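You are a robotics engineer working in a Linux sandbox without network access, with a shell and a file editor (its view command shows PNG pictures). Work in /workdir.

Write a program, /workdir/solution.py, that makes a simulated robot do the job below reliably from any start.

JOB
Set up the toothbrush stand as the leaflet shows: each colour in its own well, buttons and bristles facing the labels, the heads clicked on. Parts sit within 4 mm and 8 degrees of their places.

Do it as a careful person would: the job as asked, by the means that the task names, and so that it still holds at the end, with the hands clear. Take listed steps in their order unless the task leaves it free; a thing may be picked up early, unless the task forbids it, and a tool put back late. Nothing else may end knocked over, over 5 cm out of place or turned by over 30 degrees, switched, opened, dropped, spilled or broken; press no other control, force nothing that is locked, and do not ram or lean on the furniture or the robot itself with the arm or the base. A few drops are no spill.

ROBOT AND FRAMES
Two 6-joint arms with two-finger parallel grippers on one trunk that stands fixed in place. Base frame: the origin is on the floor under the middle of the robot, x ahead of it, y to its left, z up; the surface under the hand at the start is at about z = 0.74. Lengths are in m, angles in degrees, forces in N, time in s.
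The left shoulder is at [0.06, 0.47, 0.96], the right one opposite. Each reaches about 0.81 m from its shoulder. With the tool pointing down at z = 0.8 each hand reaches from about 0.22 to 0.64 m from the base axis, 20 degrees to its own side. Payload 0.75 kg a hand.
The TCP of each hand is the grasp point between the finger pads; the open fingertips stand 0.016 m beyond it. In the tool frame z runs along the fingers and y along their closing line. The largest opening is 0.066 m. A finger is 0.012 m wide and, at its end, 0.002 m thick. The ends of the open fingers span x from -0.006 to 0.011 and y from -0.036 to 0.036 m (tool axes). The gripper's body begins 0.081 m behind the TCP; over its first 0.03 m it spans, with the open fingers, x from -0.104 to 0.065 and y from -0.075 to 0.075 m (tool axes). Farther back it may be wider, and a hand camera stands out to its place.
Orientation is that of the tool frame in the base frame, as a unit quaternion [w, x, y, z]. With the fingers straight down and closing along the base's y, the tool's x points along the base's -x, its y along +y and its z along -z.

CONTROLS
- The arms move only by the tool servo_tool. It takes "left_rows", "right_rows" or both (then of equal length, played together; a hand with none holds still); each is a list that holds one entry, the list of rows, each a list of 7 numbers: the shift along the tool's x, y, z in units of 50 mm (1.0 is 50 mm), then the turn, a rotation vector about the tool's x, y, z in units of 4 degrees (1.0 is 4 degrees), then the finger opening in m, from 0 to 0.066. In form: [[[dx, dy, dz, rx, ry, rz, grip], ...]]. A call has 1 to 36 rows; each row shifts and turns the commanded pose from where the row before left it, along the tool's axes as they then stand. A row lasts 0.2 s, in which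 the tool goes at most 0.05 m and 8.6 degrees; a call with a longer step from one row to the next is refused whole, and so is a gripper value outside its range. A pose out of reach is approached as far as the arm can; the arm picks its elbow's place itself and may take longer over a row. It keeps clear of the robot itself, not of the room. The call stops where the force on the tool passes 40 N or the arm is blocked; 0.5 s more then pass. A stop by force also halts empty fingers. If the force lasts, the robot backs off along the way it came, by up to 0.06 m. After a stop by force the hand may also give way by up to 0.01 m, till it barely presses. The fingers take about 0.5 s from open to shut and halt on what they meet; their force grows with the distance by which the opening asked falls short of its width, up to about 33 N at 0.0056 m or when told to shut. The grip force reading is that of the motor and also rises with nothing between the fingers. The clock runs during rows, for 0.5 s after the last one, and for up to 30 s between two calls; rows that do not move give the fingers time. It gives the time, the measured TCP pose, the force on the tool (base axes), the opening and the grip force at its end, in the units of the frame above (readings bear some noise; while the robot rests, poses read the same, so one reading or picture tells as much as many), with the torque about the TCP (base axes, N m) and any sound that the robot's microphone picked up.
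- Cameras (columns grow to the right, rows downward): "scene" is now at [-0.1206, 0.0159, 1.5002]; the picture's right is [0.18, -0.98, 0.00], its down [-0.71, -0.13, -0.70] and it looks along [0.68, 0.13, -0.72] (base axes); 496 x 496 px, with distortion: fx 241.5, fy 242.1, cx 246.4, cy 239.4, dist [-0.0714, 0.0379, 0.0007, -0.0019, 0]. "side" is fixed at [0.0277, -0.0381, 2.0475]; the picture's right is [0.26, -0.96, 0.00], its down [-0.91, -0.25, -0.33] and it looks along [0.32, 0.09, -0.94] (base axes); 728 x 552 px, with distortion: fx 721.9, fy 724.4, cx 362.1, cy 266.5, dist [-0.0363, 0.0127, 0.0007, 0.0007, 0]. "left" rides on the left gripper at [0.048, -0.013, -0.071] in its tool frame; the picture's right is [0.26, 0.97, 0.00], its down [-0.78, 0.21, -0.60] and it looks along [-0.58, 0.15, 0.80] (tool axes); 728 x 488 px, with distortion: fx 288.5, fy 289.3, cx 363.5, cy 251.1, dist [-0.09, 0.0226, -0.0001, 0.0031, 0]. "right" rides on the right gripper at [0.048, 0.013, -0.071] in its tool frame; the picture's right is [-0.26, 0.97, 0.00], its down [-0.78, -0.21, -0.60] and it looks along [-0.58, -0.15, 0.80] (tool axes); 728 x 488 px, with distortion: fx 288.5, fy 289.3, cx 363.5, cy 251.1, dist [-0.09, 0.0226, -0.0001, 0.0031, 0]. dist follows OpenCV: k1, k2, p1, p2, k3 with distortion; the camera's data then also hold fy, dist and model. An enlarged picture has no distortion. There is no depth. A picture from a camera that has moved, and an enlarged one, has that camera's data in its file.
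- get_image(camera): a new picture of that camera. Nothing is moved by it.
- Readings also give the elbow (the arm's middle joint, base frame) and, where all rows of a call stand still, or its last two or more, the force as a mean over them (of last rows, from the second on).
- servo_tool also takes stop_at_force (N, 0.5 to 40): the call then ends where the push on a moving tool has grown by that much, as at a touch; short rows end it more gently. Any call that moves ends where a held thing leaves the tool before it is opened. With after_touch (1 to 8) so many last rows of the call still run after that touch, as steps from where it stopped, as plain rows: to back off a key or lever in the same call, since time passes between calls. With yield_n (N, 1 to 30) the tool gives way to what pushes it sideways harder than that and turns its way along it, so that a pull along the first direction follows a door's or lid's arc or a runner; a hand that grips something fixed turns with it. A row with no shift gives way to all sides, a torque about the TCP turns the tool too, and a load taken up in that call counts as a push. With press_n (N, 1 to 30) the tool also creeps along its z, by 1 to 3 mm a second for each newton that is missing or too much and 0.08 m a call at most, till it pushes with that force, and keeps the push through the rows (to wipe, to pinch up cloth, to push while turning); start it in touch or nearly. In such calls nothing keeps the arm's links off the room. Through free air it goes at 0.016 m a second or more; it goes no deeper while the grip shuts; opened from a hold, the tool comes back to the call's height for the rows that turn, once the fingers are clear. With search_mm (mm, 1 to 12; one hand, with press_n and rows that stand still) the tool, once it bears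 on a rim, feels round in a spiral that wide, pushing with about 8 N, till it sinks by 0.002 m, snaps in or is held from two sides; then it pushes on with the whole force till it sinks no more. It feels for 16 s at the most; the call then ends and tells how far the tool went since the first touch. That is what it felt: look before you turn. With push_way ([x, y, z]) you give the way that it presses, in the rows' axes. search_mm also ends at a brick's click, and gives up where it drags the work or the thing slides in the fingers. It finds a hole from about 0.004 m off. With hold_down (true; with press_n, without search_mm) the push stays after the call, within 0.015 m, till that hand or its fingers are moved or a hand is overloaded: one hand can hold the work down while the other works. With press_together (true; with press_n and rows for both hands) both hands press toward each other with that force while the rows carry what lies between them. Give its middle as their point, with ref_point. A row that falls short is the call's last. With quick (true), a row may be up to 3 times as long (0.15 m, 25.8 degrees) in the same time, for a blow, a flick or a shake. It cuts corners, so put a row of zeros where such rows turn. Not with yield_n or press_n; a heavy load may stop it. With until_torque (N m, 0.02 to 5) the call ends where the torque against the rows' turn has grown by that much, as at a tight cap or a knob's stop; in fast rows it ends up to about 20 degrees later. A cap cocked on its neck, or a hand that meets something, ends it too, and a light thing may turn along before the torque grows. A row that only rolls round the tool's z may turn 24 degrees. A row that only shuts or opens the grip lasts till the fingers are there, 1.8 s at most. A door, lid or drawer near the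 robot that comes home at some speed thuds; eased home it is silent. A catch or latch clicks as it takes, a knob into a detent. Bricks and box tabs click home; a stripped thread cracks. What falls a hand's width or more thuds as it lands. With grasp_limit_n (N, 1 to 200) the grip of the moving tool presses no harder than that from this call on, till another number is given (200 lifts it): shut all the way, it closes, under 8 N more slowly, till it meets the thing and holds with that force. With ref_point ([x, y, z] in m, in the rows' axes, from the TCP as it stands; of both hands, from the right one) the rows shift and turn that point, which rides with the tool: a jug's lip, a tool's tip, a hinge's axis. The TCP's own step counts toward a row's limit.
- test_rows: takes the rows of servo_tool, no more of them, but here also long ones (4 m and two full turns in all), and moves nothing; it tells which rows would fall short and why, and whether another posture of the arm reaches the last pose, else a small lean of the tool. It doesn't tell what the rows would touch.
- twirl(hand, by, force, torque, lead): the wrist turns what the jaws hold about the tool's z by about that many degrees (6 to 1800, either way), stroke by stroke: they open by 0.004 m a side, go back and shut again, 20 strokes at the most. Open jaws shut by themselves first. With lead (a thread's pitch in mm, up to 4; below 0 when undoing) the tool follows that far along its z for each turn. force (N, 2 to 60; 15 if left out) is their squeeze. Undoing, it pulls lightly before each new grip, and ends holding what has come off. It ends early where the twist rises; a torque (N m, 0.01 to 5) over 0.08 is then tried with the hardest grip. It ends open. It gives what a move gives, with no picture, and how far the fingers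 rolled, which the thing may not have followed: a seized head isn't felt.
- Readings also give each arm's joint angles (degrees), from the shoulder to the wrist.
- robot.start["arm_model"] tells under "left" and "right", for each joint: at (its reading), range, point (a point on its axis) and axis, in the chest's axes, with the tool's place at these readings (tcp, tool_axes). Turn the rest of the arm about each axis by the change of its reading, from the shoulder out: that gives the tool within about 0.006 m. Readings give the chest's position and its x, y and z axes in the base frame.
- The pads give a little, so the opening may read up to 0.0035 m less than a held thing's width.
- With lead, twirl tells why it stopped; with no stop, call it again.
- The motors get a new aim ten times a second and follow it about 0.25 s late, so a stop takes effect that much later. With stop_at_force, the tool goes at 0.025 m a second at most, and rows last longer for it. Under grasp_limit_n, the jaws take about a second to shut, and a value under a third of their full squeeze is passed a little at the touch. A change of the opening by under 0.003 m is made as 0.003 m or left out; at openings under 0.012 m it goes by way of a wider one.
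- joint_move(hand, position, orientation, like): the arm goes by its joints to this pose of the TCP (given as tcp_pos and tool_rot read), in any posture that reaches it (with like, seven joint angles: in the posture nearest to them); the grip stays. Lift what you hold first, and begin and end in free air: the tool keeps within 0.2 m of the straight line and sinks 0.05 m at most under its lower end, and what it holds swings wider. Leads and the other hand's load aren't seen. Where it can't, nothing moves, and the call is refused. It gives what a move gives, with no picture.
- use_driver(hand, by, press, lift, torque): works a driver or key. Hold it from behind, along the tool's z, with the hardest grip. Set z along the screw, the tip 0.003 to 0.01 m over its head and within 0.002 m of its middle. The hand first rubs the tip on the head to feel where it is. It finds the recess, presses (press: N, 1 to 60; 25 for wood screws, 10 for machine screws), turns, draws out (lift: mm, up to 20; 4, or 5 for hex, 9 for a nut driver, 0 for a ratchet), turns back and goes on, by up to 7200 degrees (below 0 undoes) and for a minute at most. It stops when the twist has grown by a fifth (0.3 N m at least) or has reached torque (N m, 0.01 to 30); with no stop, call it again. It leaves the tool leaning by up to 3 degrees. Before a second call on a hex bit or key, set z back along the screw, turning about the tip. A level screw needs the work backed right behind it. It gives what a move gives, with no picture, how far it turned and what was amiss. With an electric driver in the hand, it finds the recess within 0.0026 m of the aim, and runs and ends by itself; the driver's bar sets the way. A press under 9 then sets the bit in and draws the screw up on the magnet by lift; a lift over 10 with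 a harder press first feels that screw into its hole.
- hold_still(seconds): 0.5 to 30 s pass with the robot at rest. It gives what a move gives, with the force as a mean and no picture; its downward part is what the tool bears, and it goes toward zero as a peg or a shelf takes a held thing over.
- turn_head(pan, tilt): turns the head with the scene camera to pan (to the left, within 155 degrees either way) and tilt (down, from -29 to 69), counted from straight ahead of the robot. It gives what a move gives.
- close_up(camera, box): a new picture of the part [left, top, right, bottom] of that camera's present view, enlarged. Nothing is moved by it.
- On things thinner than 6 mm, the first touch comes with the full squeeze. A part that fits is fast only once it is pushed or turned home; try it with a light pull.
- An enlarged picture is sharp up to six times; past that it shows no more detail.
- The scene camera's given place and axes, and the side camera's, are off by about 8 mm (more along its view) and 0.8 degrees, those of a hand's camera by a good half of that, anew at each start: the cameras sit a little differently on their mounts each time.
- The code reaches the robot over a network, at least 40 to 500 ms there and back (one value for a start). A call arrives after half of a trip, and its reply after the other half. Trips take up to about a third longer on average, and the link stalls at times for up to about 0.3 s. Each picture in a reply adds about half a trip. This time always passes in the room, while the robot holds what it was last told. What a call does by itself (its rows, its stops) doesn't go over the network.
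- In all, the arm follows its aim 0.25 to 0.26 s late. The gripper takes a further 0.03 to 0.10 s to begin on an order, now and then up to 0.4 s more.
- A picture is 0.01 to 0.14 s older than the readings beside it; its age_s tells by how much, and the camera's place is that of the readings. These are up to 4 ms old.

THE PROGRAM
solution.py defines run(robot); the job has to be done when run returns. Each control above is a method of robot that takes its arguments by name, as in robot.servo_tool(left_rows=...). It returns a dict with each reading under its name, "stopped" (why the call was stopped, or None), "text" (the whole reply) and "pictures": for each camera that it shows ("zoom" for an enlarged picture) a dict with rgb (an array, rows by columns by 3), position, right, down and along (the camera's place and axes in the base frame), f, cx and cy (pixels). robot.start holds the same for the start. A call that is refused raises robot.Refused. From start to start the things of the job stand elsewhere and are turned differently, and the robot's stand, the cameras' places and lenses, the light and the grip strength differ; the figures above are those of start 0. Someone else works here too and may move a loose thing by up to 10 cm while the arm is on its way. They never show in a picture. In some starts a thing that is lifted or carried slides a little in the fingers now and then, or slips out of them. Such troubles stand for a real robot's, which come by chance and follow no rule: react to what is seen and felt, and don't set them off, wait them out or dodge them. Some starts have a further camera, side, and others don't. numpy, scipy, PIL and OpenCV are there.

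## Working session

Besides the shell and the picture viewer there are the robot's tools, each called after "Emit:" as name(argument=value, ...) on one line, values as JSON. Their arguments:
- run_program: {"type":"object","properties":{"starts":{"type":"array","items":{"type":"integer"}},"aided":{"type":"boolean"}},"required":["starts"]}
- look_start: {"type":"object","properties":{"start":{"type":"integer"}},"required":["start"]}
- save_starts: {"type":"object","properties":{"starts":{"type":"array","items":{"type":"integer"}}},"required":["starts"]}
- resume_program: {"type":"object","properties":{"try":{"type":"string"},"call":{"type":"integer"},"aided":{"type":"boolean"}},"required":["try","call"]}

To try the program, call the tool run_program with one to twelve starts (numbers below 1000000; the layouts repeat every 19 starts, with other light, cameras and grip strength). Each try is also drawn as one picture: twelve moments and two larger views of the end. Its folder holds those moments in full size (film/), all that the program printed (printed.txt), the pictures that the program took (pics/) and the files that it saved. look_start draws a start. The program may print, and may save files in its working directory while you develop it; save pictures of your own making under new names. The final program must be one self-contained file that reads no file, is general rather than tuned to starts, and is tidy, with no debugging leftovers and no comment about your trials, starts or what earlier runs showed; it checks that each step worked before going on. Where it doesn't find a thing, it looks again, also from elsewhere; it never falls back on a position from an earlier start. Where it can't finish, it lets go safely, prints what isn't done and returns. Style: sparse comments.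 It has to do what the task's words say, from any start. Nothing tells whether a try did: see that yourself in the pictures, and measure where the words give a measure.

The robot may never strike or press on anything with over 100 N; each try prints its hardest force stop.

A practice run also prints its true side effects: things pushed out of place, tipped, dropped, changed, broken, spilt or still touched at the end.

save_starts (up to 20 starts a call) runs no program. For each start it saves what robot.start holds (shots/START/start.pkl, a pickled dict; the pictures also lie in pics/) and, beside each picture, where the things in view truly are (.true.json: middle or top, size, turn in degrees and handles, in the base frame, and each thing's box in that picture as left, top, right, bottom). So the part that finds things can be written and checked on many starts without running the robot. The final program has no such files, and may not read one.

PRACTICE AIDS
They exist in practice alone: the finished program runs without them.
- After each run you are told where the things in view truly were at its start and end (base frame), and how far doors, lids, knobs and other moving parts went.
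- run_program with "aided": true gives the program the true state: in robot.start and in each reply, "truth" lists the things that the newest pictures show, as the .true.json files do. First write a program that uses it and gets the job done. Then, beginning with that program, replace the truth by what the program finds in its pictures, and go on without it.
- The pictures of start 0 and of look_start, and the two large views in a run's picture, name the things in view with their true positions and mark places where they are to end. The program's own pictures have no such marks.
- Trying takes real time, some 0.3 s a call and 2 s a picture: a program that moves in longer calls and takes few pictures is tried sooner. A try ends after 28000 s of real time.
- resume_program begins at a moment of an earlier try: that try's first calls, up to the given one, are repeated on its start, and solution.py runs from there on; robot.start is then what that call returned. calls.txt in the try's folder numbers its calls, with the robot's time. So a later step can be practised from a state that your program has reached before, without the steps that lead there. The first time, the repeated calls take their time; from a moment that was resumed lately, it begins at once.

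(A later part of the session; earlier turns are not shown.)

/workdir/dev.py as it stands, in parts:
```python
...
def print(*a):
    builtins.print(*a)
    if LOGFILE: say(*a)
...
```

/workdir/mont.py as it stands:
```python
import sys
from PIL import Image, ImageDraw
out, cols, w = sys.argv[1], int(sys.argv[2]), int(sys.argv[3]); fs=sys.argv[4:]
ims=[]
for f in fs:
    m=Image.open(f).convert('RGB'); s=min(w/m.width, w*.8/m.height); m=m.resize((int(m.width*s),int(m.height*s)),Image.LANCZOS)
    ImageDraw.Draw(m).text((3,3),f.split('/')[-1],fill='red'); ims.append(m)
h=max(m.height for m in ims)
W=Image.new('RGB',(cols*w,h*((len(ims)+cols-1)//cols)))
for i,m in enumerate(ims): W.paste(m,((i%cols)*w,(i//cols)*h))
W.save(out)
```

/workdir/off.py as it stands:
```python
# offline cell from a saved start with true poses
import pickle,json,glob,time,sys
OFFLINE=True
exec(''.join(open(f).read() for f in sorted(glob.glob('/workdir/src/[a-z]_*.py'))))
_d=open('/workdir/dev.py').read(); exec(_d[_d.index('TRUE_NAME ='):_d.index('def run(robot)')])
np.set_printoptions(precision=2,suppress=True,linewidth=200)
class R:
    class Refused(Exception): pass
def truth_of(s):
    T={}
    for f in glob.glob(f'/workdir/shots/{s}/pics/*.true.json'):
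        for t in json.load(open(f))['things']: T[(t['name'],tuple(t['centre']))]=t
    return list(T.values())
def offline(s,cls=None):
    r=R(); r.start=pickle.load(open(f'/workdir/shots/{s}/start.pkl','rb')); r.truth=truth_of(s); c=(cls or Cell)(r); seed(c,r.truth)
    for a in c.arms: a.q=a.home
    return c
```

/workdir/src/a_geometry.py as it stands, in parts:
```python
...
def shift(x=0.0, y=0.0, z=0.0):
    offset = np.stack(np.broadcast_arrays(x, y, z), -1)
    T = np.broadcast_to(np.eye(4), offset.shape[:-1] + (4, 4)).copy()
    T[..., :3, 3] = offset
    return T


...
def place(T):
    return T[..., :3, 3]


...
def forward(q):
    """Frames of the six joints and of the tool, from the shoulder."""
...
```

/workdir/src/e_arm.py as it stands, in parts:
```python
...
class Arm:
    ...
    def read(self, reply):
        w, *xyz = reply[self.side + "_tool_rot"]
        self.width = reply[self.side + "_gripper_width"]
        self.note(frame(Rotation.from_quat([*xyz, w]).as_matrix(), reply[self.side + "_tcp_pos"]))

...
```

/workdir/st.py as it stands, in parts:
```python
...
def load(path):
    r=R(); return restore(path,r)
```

```bash
cd /workdir && sed -n '97,118p;167,215p' runs/026_start3/log.txt | cut -c1-150; echo ...; sed -n '735,795p' runs/026_start3/log.txt | cut -c1-150
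```

```text
TAKE pink handle left tilt 15 cost 0.1 call 87 t 229 
    m 29 left pink ring: q0.74 s2 n38 d1.7 true[-3.5  4.3  0.  -0. ]
    m 29 left green ring: q0.89 s2 n38 d0.4 true[-5.6  6.8 -0.   0. ]
    m 29 left pink handle: q0.95 s4 n148 d0.2 true[-4.1  6.5  0.   0.6]
    m 30 left pink handle: q0.97 s1 n150 d0.0 true[-4.1  6.5  0.   0.5]
    front 30 pink handle [72.   1.8  1.8]
    width 0.0267
    m 31 left stand: q0.98 s0 n61 d0.1 true[-2.7  6.  -0.   0.5]
    m 31 left pink handle: q0.96 s0 n140 d0.1 true[-1.6  6.7  0.2  0.6]
    m 32 right stand: q1.00 s1 n86 d0.0 true[-2.7  6.  -0.   0.5]
    m 32 right pink handle: q0.97 s5 n145 d0.5 true[-2.1  7.   0.4  0.3]
       line [ 0.7  0.1 30.   0.1 -0.2 -0.1]
       creep [-0.6  0.3 23.6  0.   0.1 -0. ]
       settle [-0.6  0.3 23.6  0.   0.1 -0. ]
       creep [ 0.5 -0.1 15.  -0.  -0.1 -0.1]
       line [ 0.4  0.1  0.5  0.1  0.1 -0.2]
    m 33 left pink handle: q0.93 s2 n120 d0.2 true[-1.5  7.5  0.4  0.2]
    m 34 left stand: q0.83 s0 n71 d0.2 true[-2.6  6.2 -0.   0.4]
    m 34 left pink handle: q0.89 s3 n130 d0.6 true[-2.6  7.   0.3  0. ]
    m 35 left stand: q1.00 s1 n34 d0.1 true[-2.8  6.1 -0.   0.4]
    m 35 left pink handle: q0.92 s2 n130 LOOSE2 d2.1 true[-2.2  5.  -0.9 -0.1]
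  PUT pink handle [-0.3  1.4 -0.8 -0.5 -0.2 -0.5] askew -0.5  true[-2.2  5.  -0.9 -0.1] 
TAKE pink ring left tilt 10 cost 0.0 call 217 t 537 
    m 55 left blue ring: q0.95 s2 n38 d0.1 true[-2.4  4.   0.   0. ]
    m 55 left pink ring: q0.95 s0 n38 d0.1 true[-2.7  4.7  0.  -0. ]
    m 56 left pink ring: q0.97 s1 n38 d0.1 true[-2.7  4.6  0.  -0. ]
    width 0.0218
    m 57 left pink handle: q0.90 s5 n121 d1.0 true[-1.8  6.3  0.2  0.2]
    m 57 left pink ring: q0.97 s0 n29 d0.1 true[-1.   6.4  0.4 -0. ]
    m 58 right pink handle: q0.96 s6 n51 LOOSE2 d1.9 true[-1.8  8.2  0.5 -0.9]
    m 58 right pink ring: q1.00 s1 n18 d0.1 true[-1.   6.9 -0.2 -0. ]
       line [-2.6 -0.2 41.4  0.1 -0.1  0. ]
       creep [-0.5 -0.9 35.1  0.1  0.2  0. ]
       settle [-0.5 -0.9 35.1  0.1  0.2  0. ]
       creep [-0.3 -0.1 27.5  0.1  0.1 -0. ]
       line [-0.2 -0.2 23.1  0.2  0.1 -0.3]
    m 59 left pink handle: q0.94 s11 n108 d1.3 true[-1.7  7.2 -0.4 -5.5]
    m 59 left pink ring: q0.93 s1 n29 d0.3 true[-1.4  7.  -0.  -0. ]
    m 60 right pink handle: q0.98 s4 n52 LOOSE2 d1.1 true[ -2.4   6.4  -0.4 -20.4]
    m 60 right pink ring: q1.00 s1 n18 d0.1 true[-1.5  6.9  0.1 -0. ]
       line [ 0.9  0.9 19.3 -0.  -0.3  0.3]
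       creep [-0.1  0.5 11.4  0.   0.  -0.2]
       settle [-0.1  0.5 11.4  0.   0.  -0.2]
       creep [-1.2  1.5  8.1  0.4  0.3  0.2]
       line [-1.3  2.2  4.8  0.8  0.4  0.2]
       line [-1.4  1.9  1.9  1.1  0.5  0.4]
    m 61 left pink ring: q0.89 s7 n28 LOOSE2 d7.1 true[-1.5  6.7  1.1 -0. ]
       line [-0.7  1.6 23.4  1.  -3.3  1.9]
    m 62 left pink handle: q0.79 s6 n113 d1.1 true[ -1.6   6.6   0.2 -27. ]
    m 62 left pink ring: q0.85 s0 n34 d0.1 true[-0.9  7.1  1.2 -0. ]
    m 63 right pink handle: q0.98 s4 n46 d0.2 true[ -1.7   6.5   0.2 -13. ]
    m 63 right pink ring: q1.00 s5 n16 d0.4 true[-1.9  7.1  0.6 -0. ]
       line [-0.  -0.3 18.9  0.3 -0.1 -0.1]
       creep [ 0.2  0.5 10.9  0.1  0.   0.2]
       settle [ 0.2  0.5 10.9  0.1  0.   0.2]
       creep [-0.4  3.   7.4  0.7  0.2 -0.3]
       line [ 0.2  4.5  7.1  1.2  0.5 -0.2]
       line [ 0.6  5.6  7.1  1.8  0.6 -0.2]
       line [ 0.9  5.6 22.   1.5  0.6 -0.1]
    m 64 left pink handle: q0.81 s6 n119 d0.4 true[ -1.4   7.6   0.3 -21.9]
    m 64 left pink ring: q0.91 s1 n34 d0.1 true[-0.6  6.7  0.3 -0. ]
    m 65 right pink handle: q0.98 s2 n48 d0.0 true[ -1.4   7.6   0.3 -23.1]
    m 65 right pink ring: q1.00 s2 n17 d0.5 true[-1.7  7.7 -0.2 -0. ]
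       line [ 1.2 -0.4 15.8 -0.2 -0.1 -0.1]
       creep [-0.7  0.6 11.4 -0.1 -0.   0.1]
       settle [-0.7  0.3  9.8  0.1 -0.1  0.3]
       creep [ 0.2  2.1  7.4  0.6  0.3 -0. ]
       line [-0.2  3.7  7.6  1.2  0.6 -0.1]
       line [-0.5  4.2  7.5  1.5  0.7  0. ]
       line [-1.1  3.4 24.   1.3  0.6  0. ]
    m 66 left pink handle: q0.82 s1 n114 d0.3 true[ -1.4   6.5   0.4 -23.3]
...
    m 170 right pink ring: q1.00 s5 n22 d0.8 true[-1.4  7.6  0.4 -0. ]
       line [-0.2 -0.2 19.2  0.3  0.3 -0.1]
       creep [ 0.9  0.6 10.5 -0.1 -0.  -0.3]
       settle [ 0.7  0.2  9.8  0.1 -0.2 -0. ]
       creep [-2.4  0.8  9.4  0.5  0.5  0.3]
       line [-3.9  0.9  9.1  0.8  1.1  0.2]
       line [-5.5  1.5  8.9  1.1  1.6  0.3]
       line [-5.   2.  23.7  1.   1.4  0.2]
    m 171 left pink handle: q0.91 s4 n114 d0.2 true[  -4.3    7.3    0.7 -136.1]
    m 171 left pink ring: q0.88 s1 n32 d0.3 true[-1.5  6.7  0.3 -0. ]
    m 172 right pink handle: q0.96 s0 n48 LOOSE2 d0.8 true[  -5.3    7.5   -0.1 -131.7]
    m 172 right pink ring: q1.00 s1 n22 d0.1 true[-1.5  7.7 -0.6 -0. ]
       line [ 2.5  0.3 17.1 -0.3 -0.5 -0.2]
       creep [ 0.6 -0.3 11.2 -0.2  0.   0.1]
       settle [ 0.6 -0.3 11.2 -0.2  0.   0.1]
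       creep [-1.5  1.   8.9  0.8  0.4  0. ]
       line [-2.2  1.8  8.5  1.1  0.8  0.1]
       line [-2.6  2.6  8.5  1.3  1.   0.4]
       line [-1.7  2.1 21.6  1.1  0.6  0.4]
    m 173 left pink handle: q0.84 s2 n115 LOOSE2 d7.1 true[  -4.     6.1   -6.6 -131.3]
    m 173 left pink ring: q0.75 s6 n36 d0.6 true[-2.1  6.6  0.7 -0. ]
    m 174 right pink handle: q0.94 s3 n53 LOOSE2 d6.3 true[  -5.2    7.4   -0.4 -122.5]
    m 174 right pink ring: q1.00 s1 n21 d0.1 true[-2.1  6.8 -0.4 -0. ]
       line [-0.1 -1.  15.4 -0.  -0.2 -0.2]
       creep [-0.9  0.3 13.   0.3  0.4  0. ]
       settle [-0.1  0.2 12.4  0.2  0.3  0.1]
       creep [ 1.1 -0.8  0.6 -0.3 -0.2  0. ]
       line [ 0.7 -3.  -3.4 -0.5 -0.4  0.1]
    m 175 left pink ring: q0.69 s6 n32 d0.2 true[-2.   7.   0.4 -0. ]
    m 176 left pink handle: q0.81 s5 n62 LOOSE2 d12.0 true[  -1.9    6.8    0.7 -144.8]
    m 176 left pink ring: q1.00 s3 n36 d0.5 true[-0.9  7.4  0.6  0. ]
    m 177 right pink handle: q0.87 s2 n46 d0.6 true[  -2.2    6.7    0.3 -145. ]
    m 177 right pink ring: q0.98 s2 n41 d0.2 true[-1.3  7.2  0.4  0. ]
  PUT pink ring [ 0.3  0.2  0.2 -0.   0.  -0.1]   true[-1.3  7.2  0.4  0. ] 
TAKE blue ring left tilt 10 cost 0.1 call 1035 t 1835 
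    m 179 left blue ring: q0.84 s0 n38 d0.0 true[-2.5  4.2 -0.   0. ]
    m 180 left blue ring: NO q0.05 s0 n38 d0.0 true[ 59.5 -23.8  -0.    0. ]
Setback: the blue ring is not where it was
  LOSE blue ring call 1042 pic 180
    f 182 scene blue ring: missing 1s
    f 185 left blue ring: missing 0s
    f 186 right blue ring: missing 0s
    f 187 left blue ring: missing 0s
    f 188 right blue ring: missing 0s
    f 189 left blue ring: missing 0s
    f 190 right blue ring: missing 0s
    f 191 left blue ring: missing 0s
    f 192 left blue ring: missing 0s
    f 193 scene blue ring: missing 1s
    f 196 left blue ring: missing 0s
    f 197 right blue ring: missing 0s
    f 198 left blue ring: missing 0s
    f 199 right blue ring: missing 0s
    f 200 left blue ring: missing 0s
    f 201 right blue ring: missing 0s
    f 202 left blue ring: missing 0s
    f 203 left blue ring: missing 0s
Setback: no blue ring was found
    f 205 scene blue ring: missing 1s
    f 208 right blue ring: missing 0s
    f 209 left blue ring: missing 0s
```

```bash
cd /workdir && python3 mont.py /tmp/m.jpg 2 728 runs/026_start3/o0{35,57,58,59,60,61}.jpg && python3 - <<'EOF'
import json,glob
f=sorted(glob.glob('/workdir/runs/026_start3/pics/*'))
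print(len(f), f[100:106])
import pickle
EOF
for s in 2 8 16; do echo == $s; grep -c LOOSE runs/026_start$s/log.txt; grep -c " m " runs/026_start$s/log.txt; done
```

```text
508 ['/workdir/runs/026_start3/pics/1101_zoom.json', '/workdir/runs/026_start3/pics/1101_zoom.png', '/workdir/runs/026_start3/pics/1104_zoom.json', '/workdir/runs/026_start3/pics/1104_zoom.png', '/workdir/runs/026_start3/pics/1108_zoom.json', '/workdir/runs/026_start3/pics/1108_zoom.png']
== 2
18
302
== 8
15
247
== 16
18
303
```

View /tmp/m.jpg

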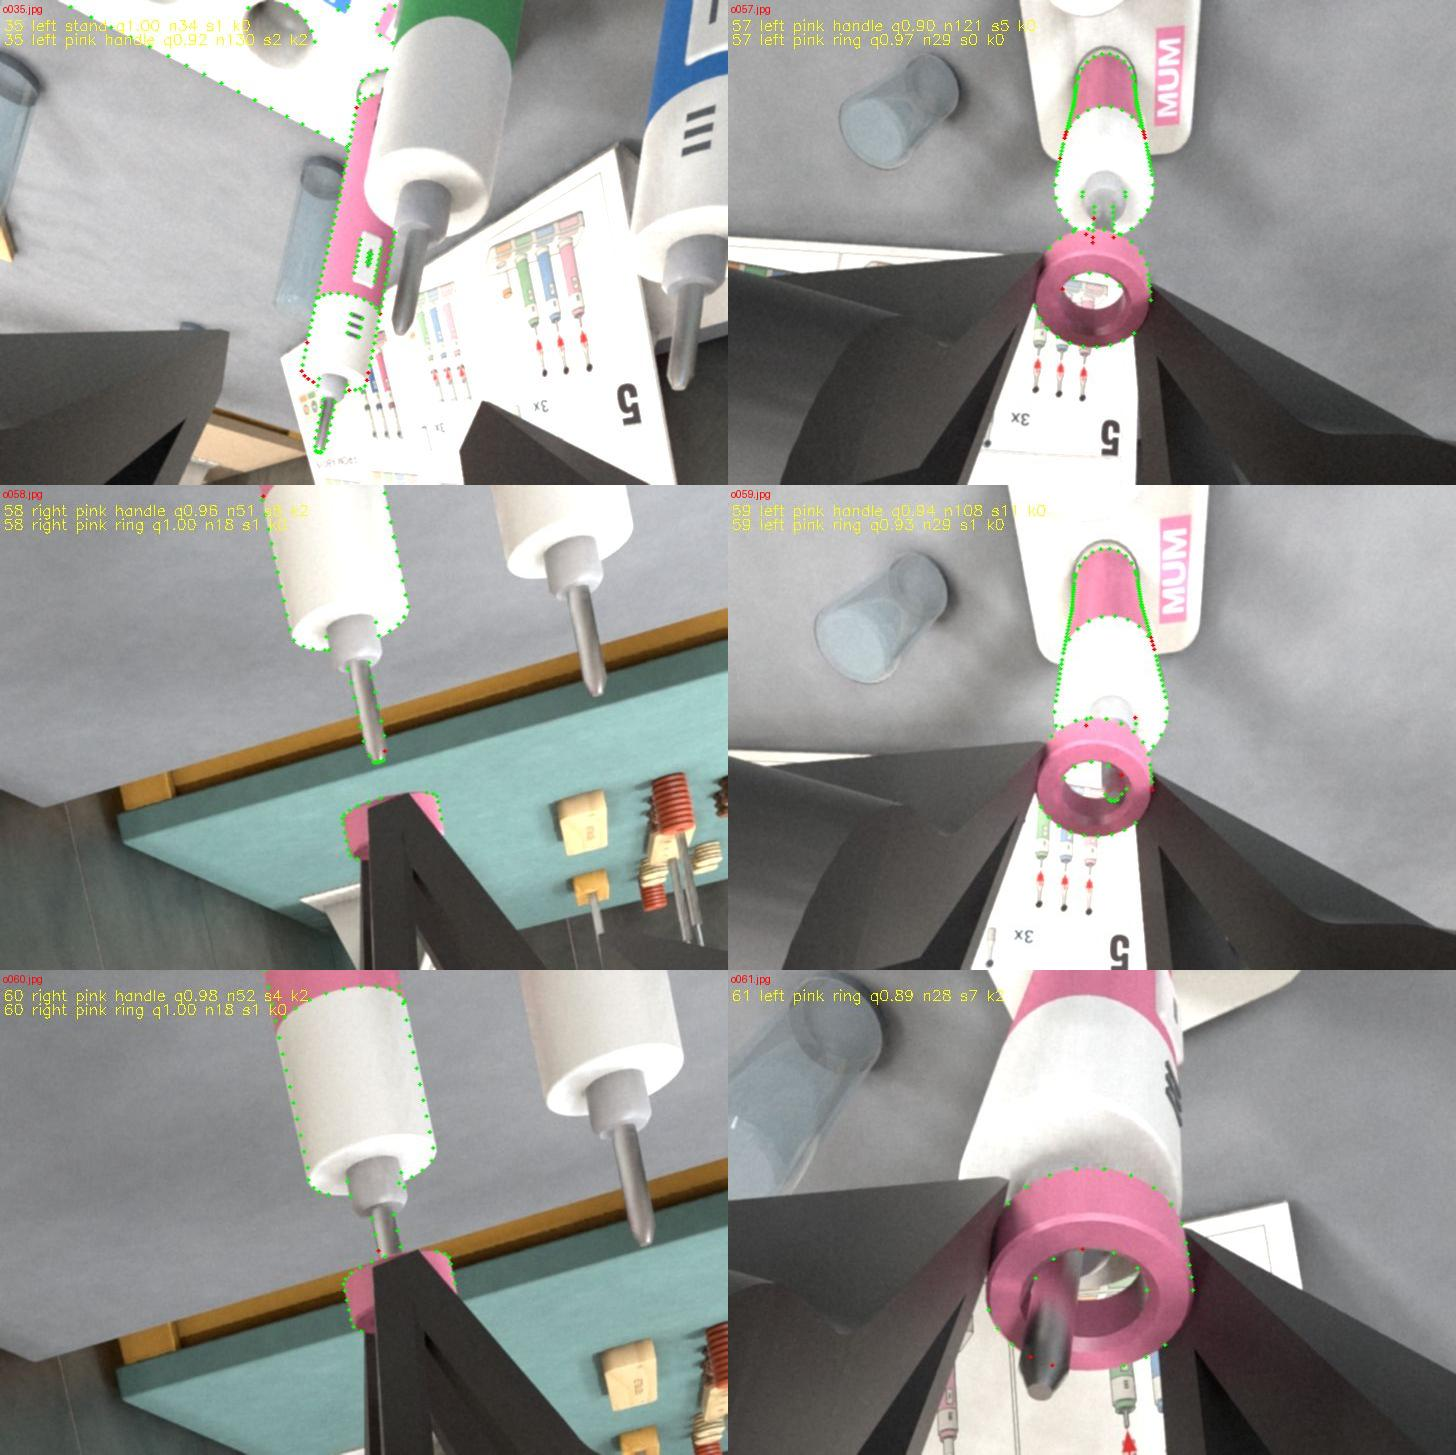

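```bash
cd /workdir && python3 - <<'EOF'
exec(open('st.py').read())
EOF
cat st.py; python3 - <<'EOF'
import json,glob
f=sorted(glob.glob('/workdir/shots/0/pics/*.true.json'))[0]
print(json.load(open(f))['things'][1:3])
EOF
for s in 2 8 16; do echo == $s; grep -E "TAKE|PUT|Setback|LOSE|STOP|REFUSED|TEXT" runs/026_start$s/log.txt | cut -c1-110 | awk '/^TAKE/{printf "%s | ", $0; next}{print}'; done
```

```text
exec(open('/workdir/off.py').read())
_d=open('/workdir/dev.py').read(); exec(_d[_d.index('class Saver'):_d.index('class Spy')])
def load(path):
    r=R(); return restore(path,r)
[{'name': 'pink brush handle', 'centre': [0.576, 0.253, 0.831], 'size': [0.028, 0.028, 0.182], 'yaw': -60.0, 'tilt': 0, 'foot_top_z': [0.74, 0.922], 'box': [452, 292, 469, 344]}, {'name': 'pink ring', 'centre': [0.482, 0.138, 0.744], 'size': [0.022, 0.022, 0.009], 'yaw': -134.0, 'tilt': 0, 'foot_top_z': [0.74, 0.749], 'box': [401, 222, 422, 242]}]
== 2
TAKE timer right tilt 20 cost 5.0 call 44 t 109 RELAY |   PUT timer [ 0.3  1.3  0.  -0.   0.  -0.9]   true[-0.3  0.3  0.  -0. ] 
TAKE timer left tilt 25 cost 0.0 call 89 t 189  |   PUT timer [ 0.2 -0.   0.5  0.2  0.3 -0. ]   true[-0.7  2.   0.4 -0. ] 
TAKE pink handle left tilt 35 cost 1.0 call 131 t 278  |   PUT pink handle [-0.4 -0.   0.4  0.1 -0.3 -1.3] askew -1.3  true[-1.   1.2  0.4  2. ] 
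TAKE blue handle left tilt 20 cost 0.0 call 182 t 384  |   PUT blue handle [-0.5  0.1  0.5 -0.3 -0.4  2. ] askew 2.0  true[-0.9  1.4  0.4  0.6] 
TAKE green handle left tilt 45 cost 1.7 call 226 t 482  |   PUT green handle [-0.2 -0.   0.4 -0.3 -0.3  0. ] askew 0.0  true[-1.3  1.   0.3 -0.4] 
TAKE pink ring left tilt 20 cost 0.0 call 268 t 575  |   PUT pink ring [-0.4  0.1  0.  -0.  -0.   0.1]   true[-1.   1.   0.6  0. ] 
TAKE blue ring left tilt 15 cost 0.0 call 319 t 654  |   PUT blue ring [-0.2  0.4  0.2 -0.1 -0.1 -0.1]   true[-0.7  1.3  0.7 -0. ] 
TAKE green ring left tilt 10 cost 0.0 call 372 t 745  |   STOP 386 stopped in row 1 (left hand): the force on the tool passed its limit at 45 N (the readings are from
Setback: the green ring is not where it was
  LOSE green ring call 388 pic 84
TAKE green ring left tilt 10 cost 0.1 call 404 t 810  |   STOP 418 stopped in row 2 (left hand): the force on the tool passed its limit at 42 N (the readings are from
  PUT green ring [-0.1  0.4 -0.1  0.  -0.1 -0.1]   true[-1.2  1.8  0.3 -0. ] 
TAKE head right tilt 25 cost 5.7 call 461 t 902 RELAY |   PUT head [-0.4 -0.1  0.  -0.   0.   0.1] askew -51.7  true[-0.3  1.1  0.  -0.9] 
TAKE head left tilt 30 cost 0.3 call 496 t 982  |   TEXT 532 ['heard: snap']
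  PUT head [ 0.  -0.1  0.2 -0.4 -0.1  0.8] askew -0.9  true[-0.3  1.7  0.3 -0.2] click
TAKE head right tilt 30 cost 5.6 call 542 t 1065 RELAY |   PUT head [ 0.  -0.3  0.  -0.   0.  -1.7] askew -53.4  true[-0.9  0.4  0.  -2.7] click
TAKE head left tilt 30 cost 0.3 call 576 t 1138  |   TEXT 609 ['heard: snap']
  PUT head [-0.1  0.1  0.2 -0.7 -0.3 -2.2] askew 1.2  true[-0.1  1.2  0.2 -1. ] click
TAKE head right tilt 30 cost 5.5 call 619 t 1214 RELAY |   PUT head [ 0.3 -0.7  0.  -0.   0.  -0.8] askew -57.6  true[-0.4  0.3  0.  -1.8] click
TAKE head left tilt 35 cost 0.2 call 656 t 1291  |   TEXT 689 ['heard: snap']
  PUT head [-0.2 -0.2  0.1  0.3 -0.2  0.2] askew 0.1  true[ 0.7  1.4  0.2 -0.2] click
TAKE hood left tilt 30 cost 0.1 call 699 t 1366  |   PUT hood [-0.   0.2 -0.8 -0.1  0.  -0. ]   true[-0.2  1.1  0.1  0. ] 
TAKE hood left tilt 30 cost 0.1 call 755 t 1457  |   PUT hood [-1.2 -0.  -0.4  0.1 -0.1 -6.7]   true[-0.8  1.5  0.3  0. ] 
TAKE hood right tilt 30 cost 5.1 call 804 t 1539 RELAY |   PUT hood [-0.8 -0.1 -0.  -0.  -0.  -0.3]   true[-1.6 -0.6 -0.  -0. ] 
TAKE hood left tilt 35 cost 0.0 call 837 t 1606  |   PUT hood [-0.8  0.3  0.4 -0.3 -0.  -1.3]   true[-0.7  0.6  0.5 -0. ] 
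== 8
TAKE timer right tilt 30 cost 0.1 call 44 t 100  |   PUT timer [0.2 0.2 0.3 0.1 0.2 0.1]   true[0.  2.  0.2 0. ] 
TAKE pink handle left tilt 60 cost 3.7 call 87 t 189  |   PUT pink handle [ 0.2 -0.1  0.3 -0.6 -0.4 -0.7] askew -0.7  true[-0.3  2.9  0.3  0.2] 
TAKE blue handle left tilt 35 cost 0.3 call 141 t 292  |   PUT blue handle [-0.1  0.1  0.5 -0.1 -0.  -1.3] askew -1.3  true[0.  2.2 0.5 1.2] 
TAKE green handle left tilt 20 cost 0.0 call 191 t 386  |   PUT green handle [-0.2  0.   0.4 -0.1  0.   1.5] askew 1.5  true[-0.4  1.8  0.4  1. ] 
TAKE pink ring right tilt 45 cost 2.0 call 235 t 470  |   PUT pink ring [-0.3 -0.4 -0.  -0.2  0.   0.1]   true[-0.1  1.7  0.4  0. ] 
TAKE blue ring left tilt 35 cost 0.5 call 289 t 552  |   PUT blue ring [-0.2  0.4  0.1 -0.1 -0.  -0.4]   true[-0.5  2.1  0.7  0. ] 
TAKE green ring left tilt 25 cost 0.1 call 339 t 631  |   PUT green ring [ 0.2  0.3 -0.1 -0.   0.   0.1]   true[-0.8  2.7  0.5 -0. ] 
TAKE head right tilt 50 cost 4.2 call 388 t 706  |   TEXT 421 ['heard: snap']
  PUT head [ 0.1  0.1  1.5  0.3 -0.6 -0.1] askew -0.6  true[-1.   1.8  1.6 -2.1] click
TAKE head right tilt 45 cost 3.1 call 431 t 786  |   TEXT 468 ['heard: snap']
  PUT head [-0.4  0.1  0.2  0.7 -0.5  1.2] askew -0.2  true[-0.6  2.3  0.7 -1.7] click
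TAKE head right tilt 40 cost 1.5 call 478 t 864  |   TEXT 515 ['heard: snap']
  PUT head [-0.2  0.1  0.2  0.7 -0.6 -2.3] askew -1.6  true[-1.   2.1  0.6 -3.1] click
TAKE hood right tilt 60 cost 2.0 call 525 t 942  |   PUT hood [ 0.3 -1.1  0.3  0.1 -0.1  5.1]   true[-1.4  2.6  0.8  0. ] 
TAKE hood left tilt 50 cost 0.7 call 581 t 1030  |   PUT hood [-0.6 -0.7  0.2 -0.2 -0.4  2.8]   true[-1.2  1.6  0.8  0. ] 
TAKE hood left tilt 35 cost 0.3 call 648 t 1128  |   PUT hood [ 0.1  0.  -1.1  0.2  0.   1. ]   true[-0.   2.6 -0.1 -0. ] 
== 16
TAKE timer left tilt 25 cost 0.1 call 44 t 104  |   PUT timer [-0.2  0.2  0.3 -0.3 -0.2 -0.1]   true[ 3.4 -2.   0.3  0. ] 
TAKE pink handle left tilt 20 cost 5.0 call 106 t 205 RELAY |   PUT pink handle [ 0.8  0.4 -0.  -0.   0.  -0.1] askew 77.7  true[ 3.4 -0.7 -0.  -0.1] 
TAKE pink handle right tilt 20 cost 0.0 call 147 t 282  |   PUT pink handle [-0.2 -0.2  0.4 -0.  -0.  -0.2] askew -0.2  true[ 1.5 -2.4  0.5  2.7] 
TAKE green handle left tilt 20 cost 5.0 call 209 t 396 RELAY |   PUT green handle [ 0.6  0.1  0.  -0.   0.  -0.1] askew 33.0  true[ 3.4 -0.9  0.  -0.1] 
TAKE green handle right tilt 20 cost 0.0 call 251 t 484  |   PUT green handle [ 0.1 -0.1  0.8 -0.2 -0.  -1.3] askew -1.3  true[ 0.9 -2.2  0.8  0.9] 
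TAKE blue handle left tilt 55 cost 2.9 call 298 t 580  |   PUT blue handle [-0.1  0.2  0.6 -0.1 -0.   0.7] askew 0.7  true[ 1.4 -2.3  0.6  0.9] 
TAKE pink ring left tilt 15 cost 5.0 call 347 t 665 RELAY |   PUT pink ring [ 1.1  0.8 -0.  -0.   0.  -0.1]   true[ 2.2 -0.9 -0.  -0. ] 
TAKE pink ring right tilt 15 cost 0.0 call 386 t 738  |   PUT pink ring [-0.3 -0.3  0.2  0.   0.1 -0.3]   true[-0.1 -3.3  0.7 -0. ] 
TAKE blue ring left tilt 15 cost 5.0 call 439 t 815 RELAY |   PUT blue ring [ 0.3  0.7 -0.  -0.   0.   0. ]   true[ 3.2 -0.9 -0.  -0. ] 
TAKE blue ring right tilt 15 cost 0.0 call 477 t 886  |   PUT blue ring [-0.5  0.2  0.   0.  -0.  -0.2]   true[-0.1 -2.9  0.2 -0. ] 
TAKE green ring left tilt 40 cost 1.1 call 524 t 955  |   PUT green ring [ 0.5  0.   0.  -0.   0.  -0.2]   true[ 1.  -1.2  0.7 -0. ] 
TAKE head right tilt 20 cost 2.0 call 573 t 1028  |   TEXT 612 ['heard: snap']
  PUT head [ 0.2  0.1 -0.1  0.  -0.1  1.9] askew -0.6  true[-0.1 -2.4  0.  -0.4] click
TAKE head right tilt 35 cost 2.3 call 622 t 1113  |   TEXT 656 ['heard: snap']
  PUT head [-0.1  0.2  0.4  0.3  0.1  1.8] askew 0.2  true[ 0.  -3.2  0.7 -0.6] click
TAKE head left tilt 35 cost 5.8 call 666 t 1187 RELAY |   PUT head [ 0.3 -0.   0.   0.  -0.   0.5] askew 178.2  true[ 5.3 -1.8  0.   0.5] click
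TAKE head left tilt 45 cost 0.3 call 709 t 1262  |   TEXT 738 ['heard: snap']
  PUT head [ 0.1  0.1 -0.2  0.   0.3 -2.1] askew 14.3  true[ 1.2 -2.4  0.1 -1.5] click
TAKE head left tilt 45 cost 0.2 call 748 t 1328  |   PUT head [ 0.1  0.2 -0.1  0.3  0.2 -2.6] askew 13.2  true[ 1.3 -2.6  0.3 -1.5] 
TAKE head left tilt 45 cost 0.1 call 784 t 1379  |   PUT head [ 0.1  0.3 -0.3 -0.   0.1 -2.3] askew 13.5  true[ 0.5 -3.4 -0.  -1.3] 
TAKE hood right tilt 30 cost 0.1 call 815 t 1424  |   PUT hood [ 0.2 -0.7 -1.1 -0.1  0.1  1.2]   true[ 0.6 -2.1  0.4 -0. ] 
TAKE hood right tilt 50 cost 2.2 call 865 t 1504  |   PUT hood [ 0.1 -0.3 -0.2  0.6 -0.  -0.4]   true[ 0.1 -2.8  0.2  0. ] 
TAKE hood left tilt 30 cost 5.2 call 923 t 1590 RELAY |   PUT hood [-0.4  0.4  0.  -0.  -0.   9. ]   true[ 3.4 -0.3  0.  -0. ] 
TAKE hood right tilt 30 cost 0.2 call 959 t 1661  |   PUT hood [-1.2 -0.1 -1.4 -0.1 -0.3 -2.6]   true[-0.8 -3.1  1.2 -0. ] 
```

```bash
cd /workdir && awk '/TAKE head left tilt 45 cost 0.3/{p=1} /TAKE head left tilt 45 cost 0.1/{p=0} p' runs/026_start16/log.txt | cut -c1-140; echo; awk '/TAKE head left tilt 35 cost 5.8/{p=1} /TAKE head left tilt 45 cost 0.3/{p=0} p' runs/026_start16/log.txt | cut -c1-140 | tail -8; awk '/TAKE green ring/{p=1} /TAKE head/{p=0} p' runs/026_start2/log.txt | cut -c1-140 | head -30
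```

```text
TAKE head left tilt 45 cost 0.3 call 709 t 1262 
    m 145 left head: q0.93 s2 n96 d0.1 true[ 5.2 -1.8  0.  -0.1]
    front 145 head [-6.  11.2  1. ]
    width 0.0121
    m 146 left green handle: q0.89 s2 n56 d0.2 true[ 0.8 -2.5  0.6 17.9]
    m 146 left green ring: q0.97 s3 n39 d0.1 true[ 0.9 -1.3  0.6 -0. ]
    m 146 left head: q0.91 s0 n77 d0.6 true[ 0.4 -2.4  0.4  0.8]
    m 147 right green handle: q0.85 s4 n52 d0.2 true[ 0.7 -2.5  0.7 18.9]
    m 147 right green ring: q0.95 s2 n39 LOOSE2 d1.5 true[ 1.2 -0.5 -0.4 -0. ]
    m 147 right head: q0.89 s3 n80 d0.6 true[ 0.6 -1.8  0.7  0.2]
       line [ 0.5  0.4 34.6  0.   0.2 -0.1]
       creep [-0.2  0.4 27.6 -0.1  0.1 -0.1]
       settle [-0.2  0.4 27.6 -0.1  0.1 -0.1]
       creep [-0.8  0.7 18.7  0.   0.1  0. ]
       line [-1.   0.6 14.9 -0.1  0.2 -0.2]
    m 148 left head: q0.86 s2 n77 d0.1 true[ 1.6 -2.6  0.5 -0.4]
       push [-0.6 -0.7 13.3 -0.1  0.2  0.1] 3 [0.2 0.5 7.8] [0. 0. 0. 0. 0. 0.]
       push [ 1.6  0.   8.7  0.3 -0.3  0.1] 6 [ 3.6 -6.6 10.1] [ 0.  -0.  -0.  -0.3  0.1  0.2]
       push [ 1.3 -1.3  6.8 -0.1 -0.   0.1] 9 [ 0.5 -0.4 12.2] [-0.   0.1 -0.2 -0.  -0.   0.2]
       push [ 0.6 -1.5  6.  -0.1  0.1  0.2] 12 [ 0.8 -1.  17.3] [-0.   0.3 -0.6 -0.2  0.1  0.3]
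       push [ 0.8 -0.8  5.1 -0.1  0.2 -0.1] 15 [  9.5 -13.1  21.9] [-0.1  0.5 -0.9 -0.4  0.2  0.5]
  TEXT 738 ['heard: snap']
       push [ 1.8 -1.  -0.1 -0.2 -0.6  0.1] 18 [-11.   19.1  16.3] [-0.1  0.7 -1.4 -0.6  0.6  0.7]
       push [-1.2 -0.  -0.4  0.   0.4  0.1] 0 [ 1.6 -1.8  5.8] 0
    m 149 left green ring: q0.97 s2 n37 d0.7 true[ 1.1 -2.2 -0.1 -0. ]
    m 149 left head: q0.98 s1 n96 d0.3 true[ 1.2 -2.4  0.2 -1.7]
    m 150 right green ring: q0.89 s2 n36 d0.2 true[ 1.3 -2.2 -0.1 -0. ]
    m 150 right head: q0.85 s3 n96 d0.1 true[ 1.2 -2.4  0.1 -1.5]
  PUT head [ 0.1  0.1 -0.2  0.   0.3 -2.1] askew 14.3  true[ 1.2 -2.4  0.1 -1.5] click
TAKE head left tilt 45 cost 0.2 call 748 t 1328 
    m 152 left head: q1.00 s4 n98 d0.1 true[ 1.2 -2.4  0.  -1.5]
    m 153 left head: q0.97 s1 n96 d0.1 true[ 1.2 -2.5  0.1 -1.6]
    front 153 head [-6.  11.9  0. ]
    width 0.0121
       line [ 0.1 -0.8 11.6  0.1 -0.2 -0. ]
    m 154 left head: q0.86 s1 n77 d0.6 true[ 0.7 -2.7 -0.1 -1.7]
       push [ 0.6 -0.5 16.2  0.2  0.2  0. ] 3 [-4.1  8.9 -6.7] [0. 0. 0. 0. 0. 0.]
       push [ 3.  -1.  18.4  0.1 -0.7  0.2] 6 [-10.1  16.7  -6.1] [-0.   0.2 -0.5 -0.   0.4  0.1]
       push [ 2.8 -0.1 18.9  0.1 -0.7  0.1] 9 [-10.7  18.   -3.6] [-0.1  0.5 -0.7  0.2 -0.   0. ]
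       push [ 2.   0.1 17.7 -0.2 -0.8  0.1] 12 [-16.2  25.5  -3.6] [-0.1  0.6 -0.9  0.4 -0.4  0. ]
       push [ 1.3  0.9 13.3 -0.1 -0.5 -0.2] 15 [ 3.8 -5.6  5.4] [-0.   0.6 -0.6  0.5 -1.1 -0.1]
       push [ 2.5  0.4  2.2 -0.2 -1.2 -0.3] 18 [ 2.7 -4.   5.6] [ 0.   0.6 -0.4  0.7 -1.6 -0.4]
       push [-0.2 -0.5 -0.1  0.   0.7 -0.1] 21 [ 5.5 -6.5 11. ] [ 0.   0.5  0.1  1.3 -2.6 -1.1]
       push [-0.  -0.7 -0.   0.   0.7  0.1] 24 [ 1.7 -0.6 14.7] [ 0.   0.8 -0.7  0.9 -1.8 -0.8]
       push [ 1.9 -0.6 -0.2 -0.1 -0.3  0.1] 27 [-10.6  16.5  13.6] [ 0.   1.1 -1.3  0.4 -1.  -0.3]
       push [ 1.3 -0.5 -0.2 -0.  -0.3  0.1] 28 [-10.5  16.5  16.2] [ 0.   1.2 -1.6  0.3 -1.2 -0.1]
       push [ 0.7 -0.2 -0.1  0.1 -0.1 -0.1] 30 [ 0.4 -1.5 21.4] [ 0.   1.3 -1.7  0.4 -1.3 -0.1]
       push [ 0.8 -0.4 -0.1 -0.  -0.3  0.1] 32 [-7.9 12.3 19.7] [-0.   1.4 -1.9  0.5 -1.2 -0.2]
       push [-1.1  2.9  4.5  0.1  0.2 -0.5] 0 [-7.8 10.5 -9.8] 0
    m 155 left green ring: q0.94 s0 n36 d0.5 true[ 1.6 -3.3 -0.5 -0. ]
    m 155 left head: q0.95 s2 n96 d0.3 true[ 1.3 -2.4 -0.1 -1.5]
    m 156 scene green handle: q0.92 s1 n87 d0.5 true[ 1.1 -3.   0.4 19.1]
  PUT head [ 0.1  0.2 -0.1  0.3  0.2 -2.6] askew 13.2  true[ 1.3 -2.6  0.3 -1.5] 

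       creep [ 0.1  0.9  3.9  0.1  0.1 -0.2]
       settle [ 0.8 -0.1  3.   0.1 -0.1 -0.1]
       creep [ 1.6  1.1  2.4  0.3 -0.4  0.1]
       line [ 0.2 -0.1  0.9 -0.1 -0.1  0.2]
    m 141 left head: q0.87 s2 n79 d0.2 true[ 5.4 -2.   1.2  0.4]
    m 142 left head: q0.92 s1 n96 d0.4 true[ 5.1 -2.2  0.   1.1]
    m 143 right head: q0.83 s7 n106 d0.5 true[ 5.3 -1.8  0.   0.5]
  PUT head [ 0.3 -0.   0.   0.  -0.   0.5] askew 178.2  true[ 5.3 -1.8  0.   0.5] click
TAKE green ring left tilt 10 cost 0.0 call 372 t 745 
    m 83 left green ring: q0.89 s2 n38 d3.8 true[-0.7  1.5 -0.  -0. ]
    m 84 left green ring: q0.97 s1 n38 d0.3 true[-0.8  1.8 -0.  -0. ]
  STOP 386 stopped in row 1 (left hand): the force on the tool passed its limit at 45 N (the readings are from after the stop); the commande
Setback: the green ring is not where it was
  LOSE green ring call 388 pic 84
    f 86 scene green ring: missing 1s
    f 89 left green ring: missing 0s
    f 90 right green ring: q1.00 n39 at [266.3 292.  740. ] lean 0 true[-0.7  1.  -0.  -0. ] 0s
TAKE green ring left tilt 10 cost 0.1 call 404 t 810 
    m 91 left hood: q0.88 s2 n57 d0.1 true[-1.2  1.4 -0.   0. ]
    m 91 left green ring: q0.95 s1 n38 d1.5 true[-1.1  2.5 -0.  -0. ]
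    m 92 left green ring: q0.97 s2 n38 d0.2 true[-1.2  2.3 -0.  -0. ]
  STOP 418 stopped in row 2 (left hand): the force on the tool passed its limit at 42 N (the readings are from after the stop); the commande
    width 0.0215
    m 93 left green handle: q0.89 s10 n118 d0.1 true[-1.   1.1  0.3 -0.3]
    m 93 left green ring: q1.00 s16 n26 d1.2 true[-0.4  1.7  0.3 -0. ]
    m 94 right green handle: q0.80 s0 n51 d0.1 true[-1.   1.1  0.3 -0.3]
    m 94 right green ring: UNSURE q0.52 s1 n23 d0.0 true[-0.1  0.9  0.6 -0. ]
       line [-0.6  2.6 42.7  0.3  0.2  0.4]
       creep [-2.8  0.7 30.5  0.1  0.1  0.4]
       settle [-0.   0.2 35.  -0.1  0.2 -0.1]
       creep [-0.8  0.2 25.8  0.1  0.3 -0.1]
       line [-0.4 -0.  19.9 -0.1 -0.2 -0. ]
    m 95 left green handle: q0.90 s5 n114 d0.1 true[-1.   1.1  0.3 -0.3]
    m 95 left green ring: q1.00 s3 n25 d0.4 true[ 0.1  1.3 -0.4 -0. ]
    m 96 right green handle: q0.76 s1 n54 d0.0 true[-1.   1.1  0.4 -0.3]
    m 96 right green ring: q0.87 s2 n23 d0.4 true[-0.2  1.4 -0.2 -0. ]
       line [-1.4  0.1 17.6 -0.  -0.1 -0.3]
       creep [-0.7 -0.2 10.9  0.1  0.2 -0.1]
```

```bash
cd /workdir && ls runs/026_start3/film | head -20; python3 - <<'EOF'
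import pickle,numpy as np
exec(open('off.py').read())
T=pickle.load(open('runs/026_start2/trace.pkl','rb'))
for e in T:
    if 382<=e['n']<=388 or 414<=e['n']<=420:
        m=shift(.06,.47,.96)
        p=lambda q:(place(m@forward(q)[-1])*1e3).round(1)
        print(e['n'],e['control'][:5],e['by'][:3],'want',p(e['want']),'aim',p(e['aim']),'got',p(e['q']),'F',e['force'],'w',e['width'], e['q'].round(0), e['way'])
EOF
```

```text
00_0s.png
01_69s.png
02_141s.png
03_237s.png
04_383s.png
05_587s.png
06_806s.png
07_1043s.png
08_1284s.png
09_1578s.png
10_1944s.png
11_2375s.png
382 servo ['send', 'settle', 'f'] want [263.2 297.4 755.6] aim [261.4 298.3 752.9] got [263.5 297.  758. ] F [-2.5, 2.9, 23.6] w 0.0373 [ -44.   20.  133.    8.   35. -149.] [-1  1  1  1 -1 -1]
383 servo ['send', 'settle', 'f'] want [263.2 297.4 755.6] aim [261.2 298.5 751.8] got [263.4 296.9 758. ] F [-7.5, 7.3, 24.8] w 0.037 [ -44.   20.  133.    8.   35. -149.] [-1  1  1  1 -1 -1]
384 servo ['send', 'settle', 'f'] want [263.2 297.4 755.6] aim [261.1 298.7 750.7] got [263.6 296.8 757.9] F [-6.8, 7.7, 29.0] w 0.0373 [ -44.   20.  133.    8.   35. -149.] [-1  1  1  1 -1 -1]
385 servo ['send', 'settle', 'f'] want [263.2 297.4 755.6] aim [260.9 298.9 749.8] got [263.8 296.9 757.9] F [-8.3, 8.0, 32.0] w 0.0376 [ -44.   20.  133.    8.   35. -149.] [-1  1  1  1 -1 -1]
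386 servo ['send', 'grip', 'take'] want [263.2 297.4 755.6] aim [261.2 296.4 758. ] got [261.2 296.4 758. ] F [-3.1, -0.5, 5.4] w 0.0327 [ -44.   20.  133.    8.   36. -149.] [-1  1  1  1 -1 -1]
387 servo ['send', 'grip', 'let_go'] want [263.2 297.4 755.6] aim [261.2 296.4 758. ] got [262.1 296.5 758. ] F [-4.4, 2.6, 1.8] w 0.0356 [ -44.   20.  133.    8.   36. -149.] [-1  1  1  1 -1 -1]
388 servo ['send', 'follow', 'line'] want [261.7 292.7 776.2] aim [268.  285.5 786.4] got [265.1 291.  779.5] F [-2.7, 2.2, -12.1] w 0.0356 [ -44.   16.  133.    7.   39. -148.] [-1 -1 -1 -1  1  1]
414 servo ['send', 'settle', 'f'] want [263.8 289.7 757.4] aim [260.9 289.9 754.3] got [263.8 290.6 759.4] F [4.6, 3.1, 29.6] w 0.036 [-35.  20. 132. -15.  37. 150.] [-1  1  1 -1 -1  1]
415 servo ['send', 'settle', 'f'] want [263.8 289.7 757.4] aim [260.8 289.6 753.5] got [263.8 290.6 759.4] F [0.8, 6.9, 32.7] w 0.0356 [-35.  20. 132. -15.  36. 150.] [-1  1  1 -1 -1  1]
416 servo ['send', 'settle', 'f'] want [263.8 289.7 757.4] aim [260.8 289.1 752.6] got [263.9 290.5 759.3] F [0.1, 9.7, 34.7] w 0.0356 [-35.  20. 132. -15.  36. 150.] [-1  1  1 -1 -1  1]
417 servo ['send', 'settle', 'f'] want [263.8 289.7 757.4] aim [260.7 288.8 751.7] got [263.8 290.4 759.3] F [-3.8, 11.6, 35.4] w 0.0356 [-35.  20. 132. -15.  36. 150.] [-1  1  1 -1 -1  1]
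418 servo ['send', 'settle', 'f'] want [263.8 289.7 757.4] aim [263.7 291.  759.6] got [263.7 291.  759.6] F [0.7, 1.9, 5.9] w 0.037 [-35.  20. 132. -15.  37. 151.] [-1  1  1 -1 -1  1]
419 servo ['send', 'grip', 'take'] want [263.8 289.7 757.4] aim [263.7 291.  759.6] got [263.8 290.6 759.7] F [-1.2, 0.3, 2.5] w 0.0215 [-35.  20. 132. -15.  37. 150.] [-1  1  1 -1 -1  1]
420 servo ['send', 'follow', 'line'] want [263.2 290.  785. ] aim [268.7 282.3 795.1] got [265.7 285.2 788.3] F [2.4, 0.4, -10.1] w 0.0215 [-36.  15. 132. -14.  41. 149.] [-1 -1 -1  1  1 -1]
```

View /workdir/runs/026_start3/film.png

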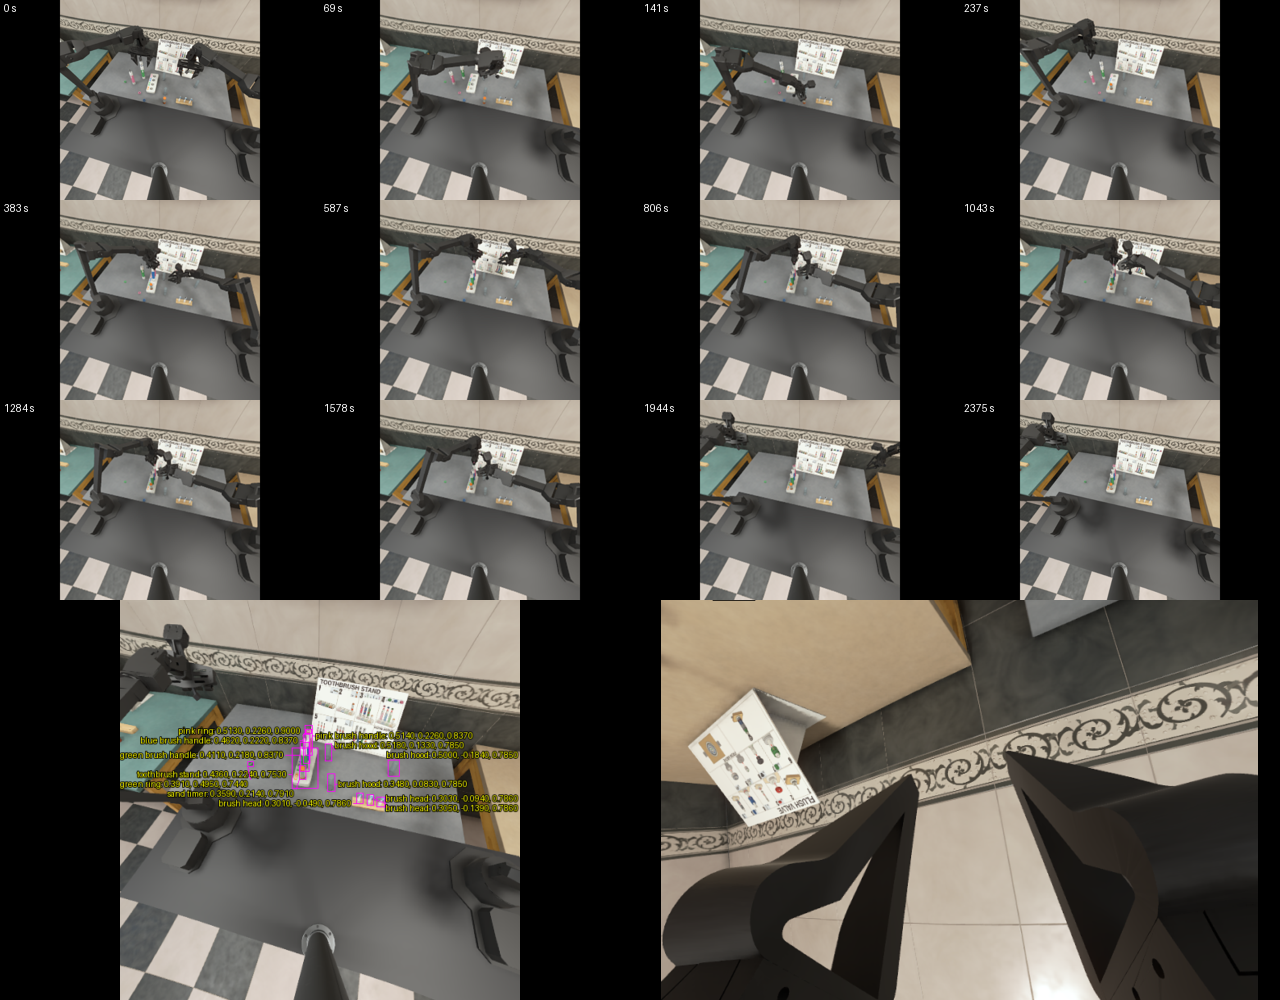

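```bash
cd /workdir && python3 - <<'EOF'
import json,glob,numpy as np
out=[]
for run in ['026_start3','026_start2','026_start16','026_start8','025_start0']:
  for f in sorted(glob.glob(f'runs/{run}/pics/*_zoom.json')):
    d=json.load(open(f))
    if 'position' not in d: print(d.keys()); break
    R=np.c_[d['right'],d['down'],d['along']]; p=np.array(d['position'])
    if p[0]<0: continue
    n=0
    for y in np.arange(-.4,.6,.05):
        c=R.T@(np.array([.176,y,.76])-p)
        if c[2]>0:
            u=c[:2]/c[2]*d['f']+[d['cx'],d['cy']]
            n+= 0<u[0]<728 and 0<u[1]<488
    if n>=2 and p[0]>.3: out.append((n,f,p.round(2)))
for o in sorted(out,key=lambda o:-o[0])[:14]: print(o)
EOF
```

```text
(np.int64(18), 'runs/026_start8/pics/333_zoom.json', array([0.47, 0.21, 0.89]))
(np.int64(17), 'runs/026_start8/pics/578_zoom.json', array([ 0.5 , -0.16,  0.89]))
(np.int64(16), 'runs/026_start3/pics/493_zoom.json', array([0.56, 0.26, 1.01]))
(np.int64(16), 'runs/026_start16/pics/877_zoom.json', array([ 0.46, -0.18,  0.98]))
(np.int64(15), 'runs/026_start3/pics/535_zoom.json', array([0.56, 0.25, 0.99]))
(np.int64(15), 'runs/026_start3/pics/549_zoom.json', array([0.56, 0.25, 0.99]))
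(np.int64(15), 'runs/026_start3/pics/562_zoom.json', array([0.57, 0.25, 0.99]))
(np.int64(15), 'runs/026_start2/pics/027_zoom.json', array([0.56, 0.42, 1.07]))
(np.int64(15), 'runs/026_start16/pics/042_zoom.json', array([ 0.45, -0.28,  1.13]))
(np.int64(15), 'runs/026_start16/pics/639_zoom.json', array([ 0.52, -0.19,  1.02]))
(np.int64(15), 'runs/026_start16/pics/740_zoom.json', array([0.52, 0.5 , 0.81]))
(np.int64(15), 'runs/026_start8/pics/061_zoom.json', array([ 0.4 , -0.18,  0.97]))
(np.int64(15), 'runs/026_start8/pics/435_zoom.json', array([ 0.56, -0.29,  0.8 ]))
(np.int64(14), 'runs/026_start3/pics/522_zoom.json', array([0.57, 0.26, 0.99]))
```

```bash
cd /workdir && python3 - <<'EOF'
import json,numpy as np,cv2
fs=['runs/026_start8/pics/333_zoom','runs/026_start8/pics/578_zoom','runs/026_start2/pics/027_zoom','runs/026_start8/pics/435_zoom']
ims=[]
for f in fs:
    d=json.load(open(f+'.json')); im=cv2.imread(f+'.png'); im=np.clip((im/255.)**.6*255,0,255).astype(np.uint8)
    ims.append(cv2.rotate(im,cv2.ROTATE_180))
cv2.imwrite('/tmp/m.jpg',np.vstack([np.hstack(ims[:2]),np.hstack(ims[2:])]))
EOF
```

```text
(no output)
```

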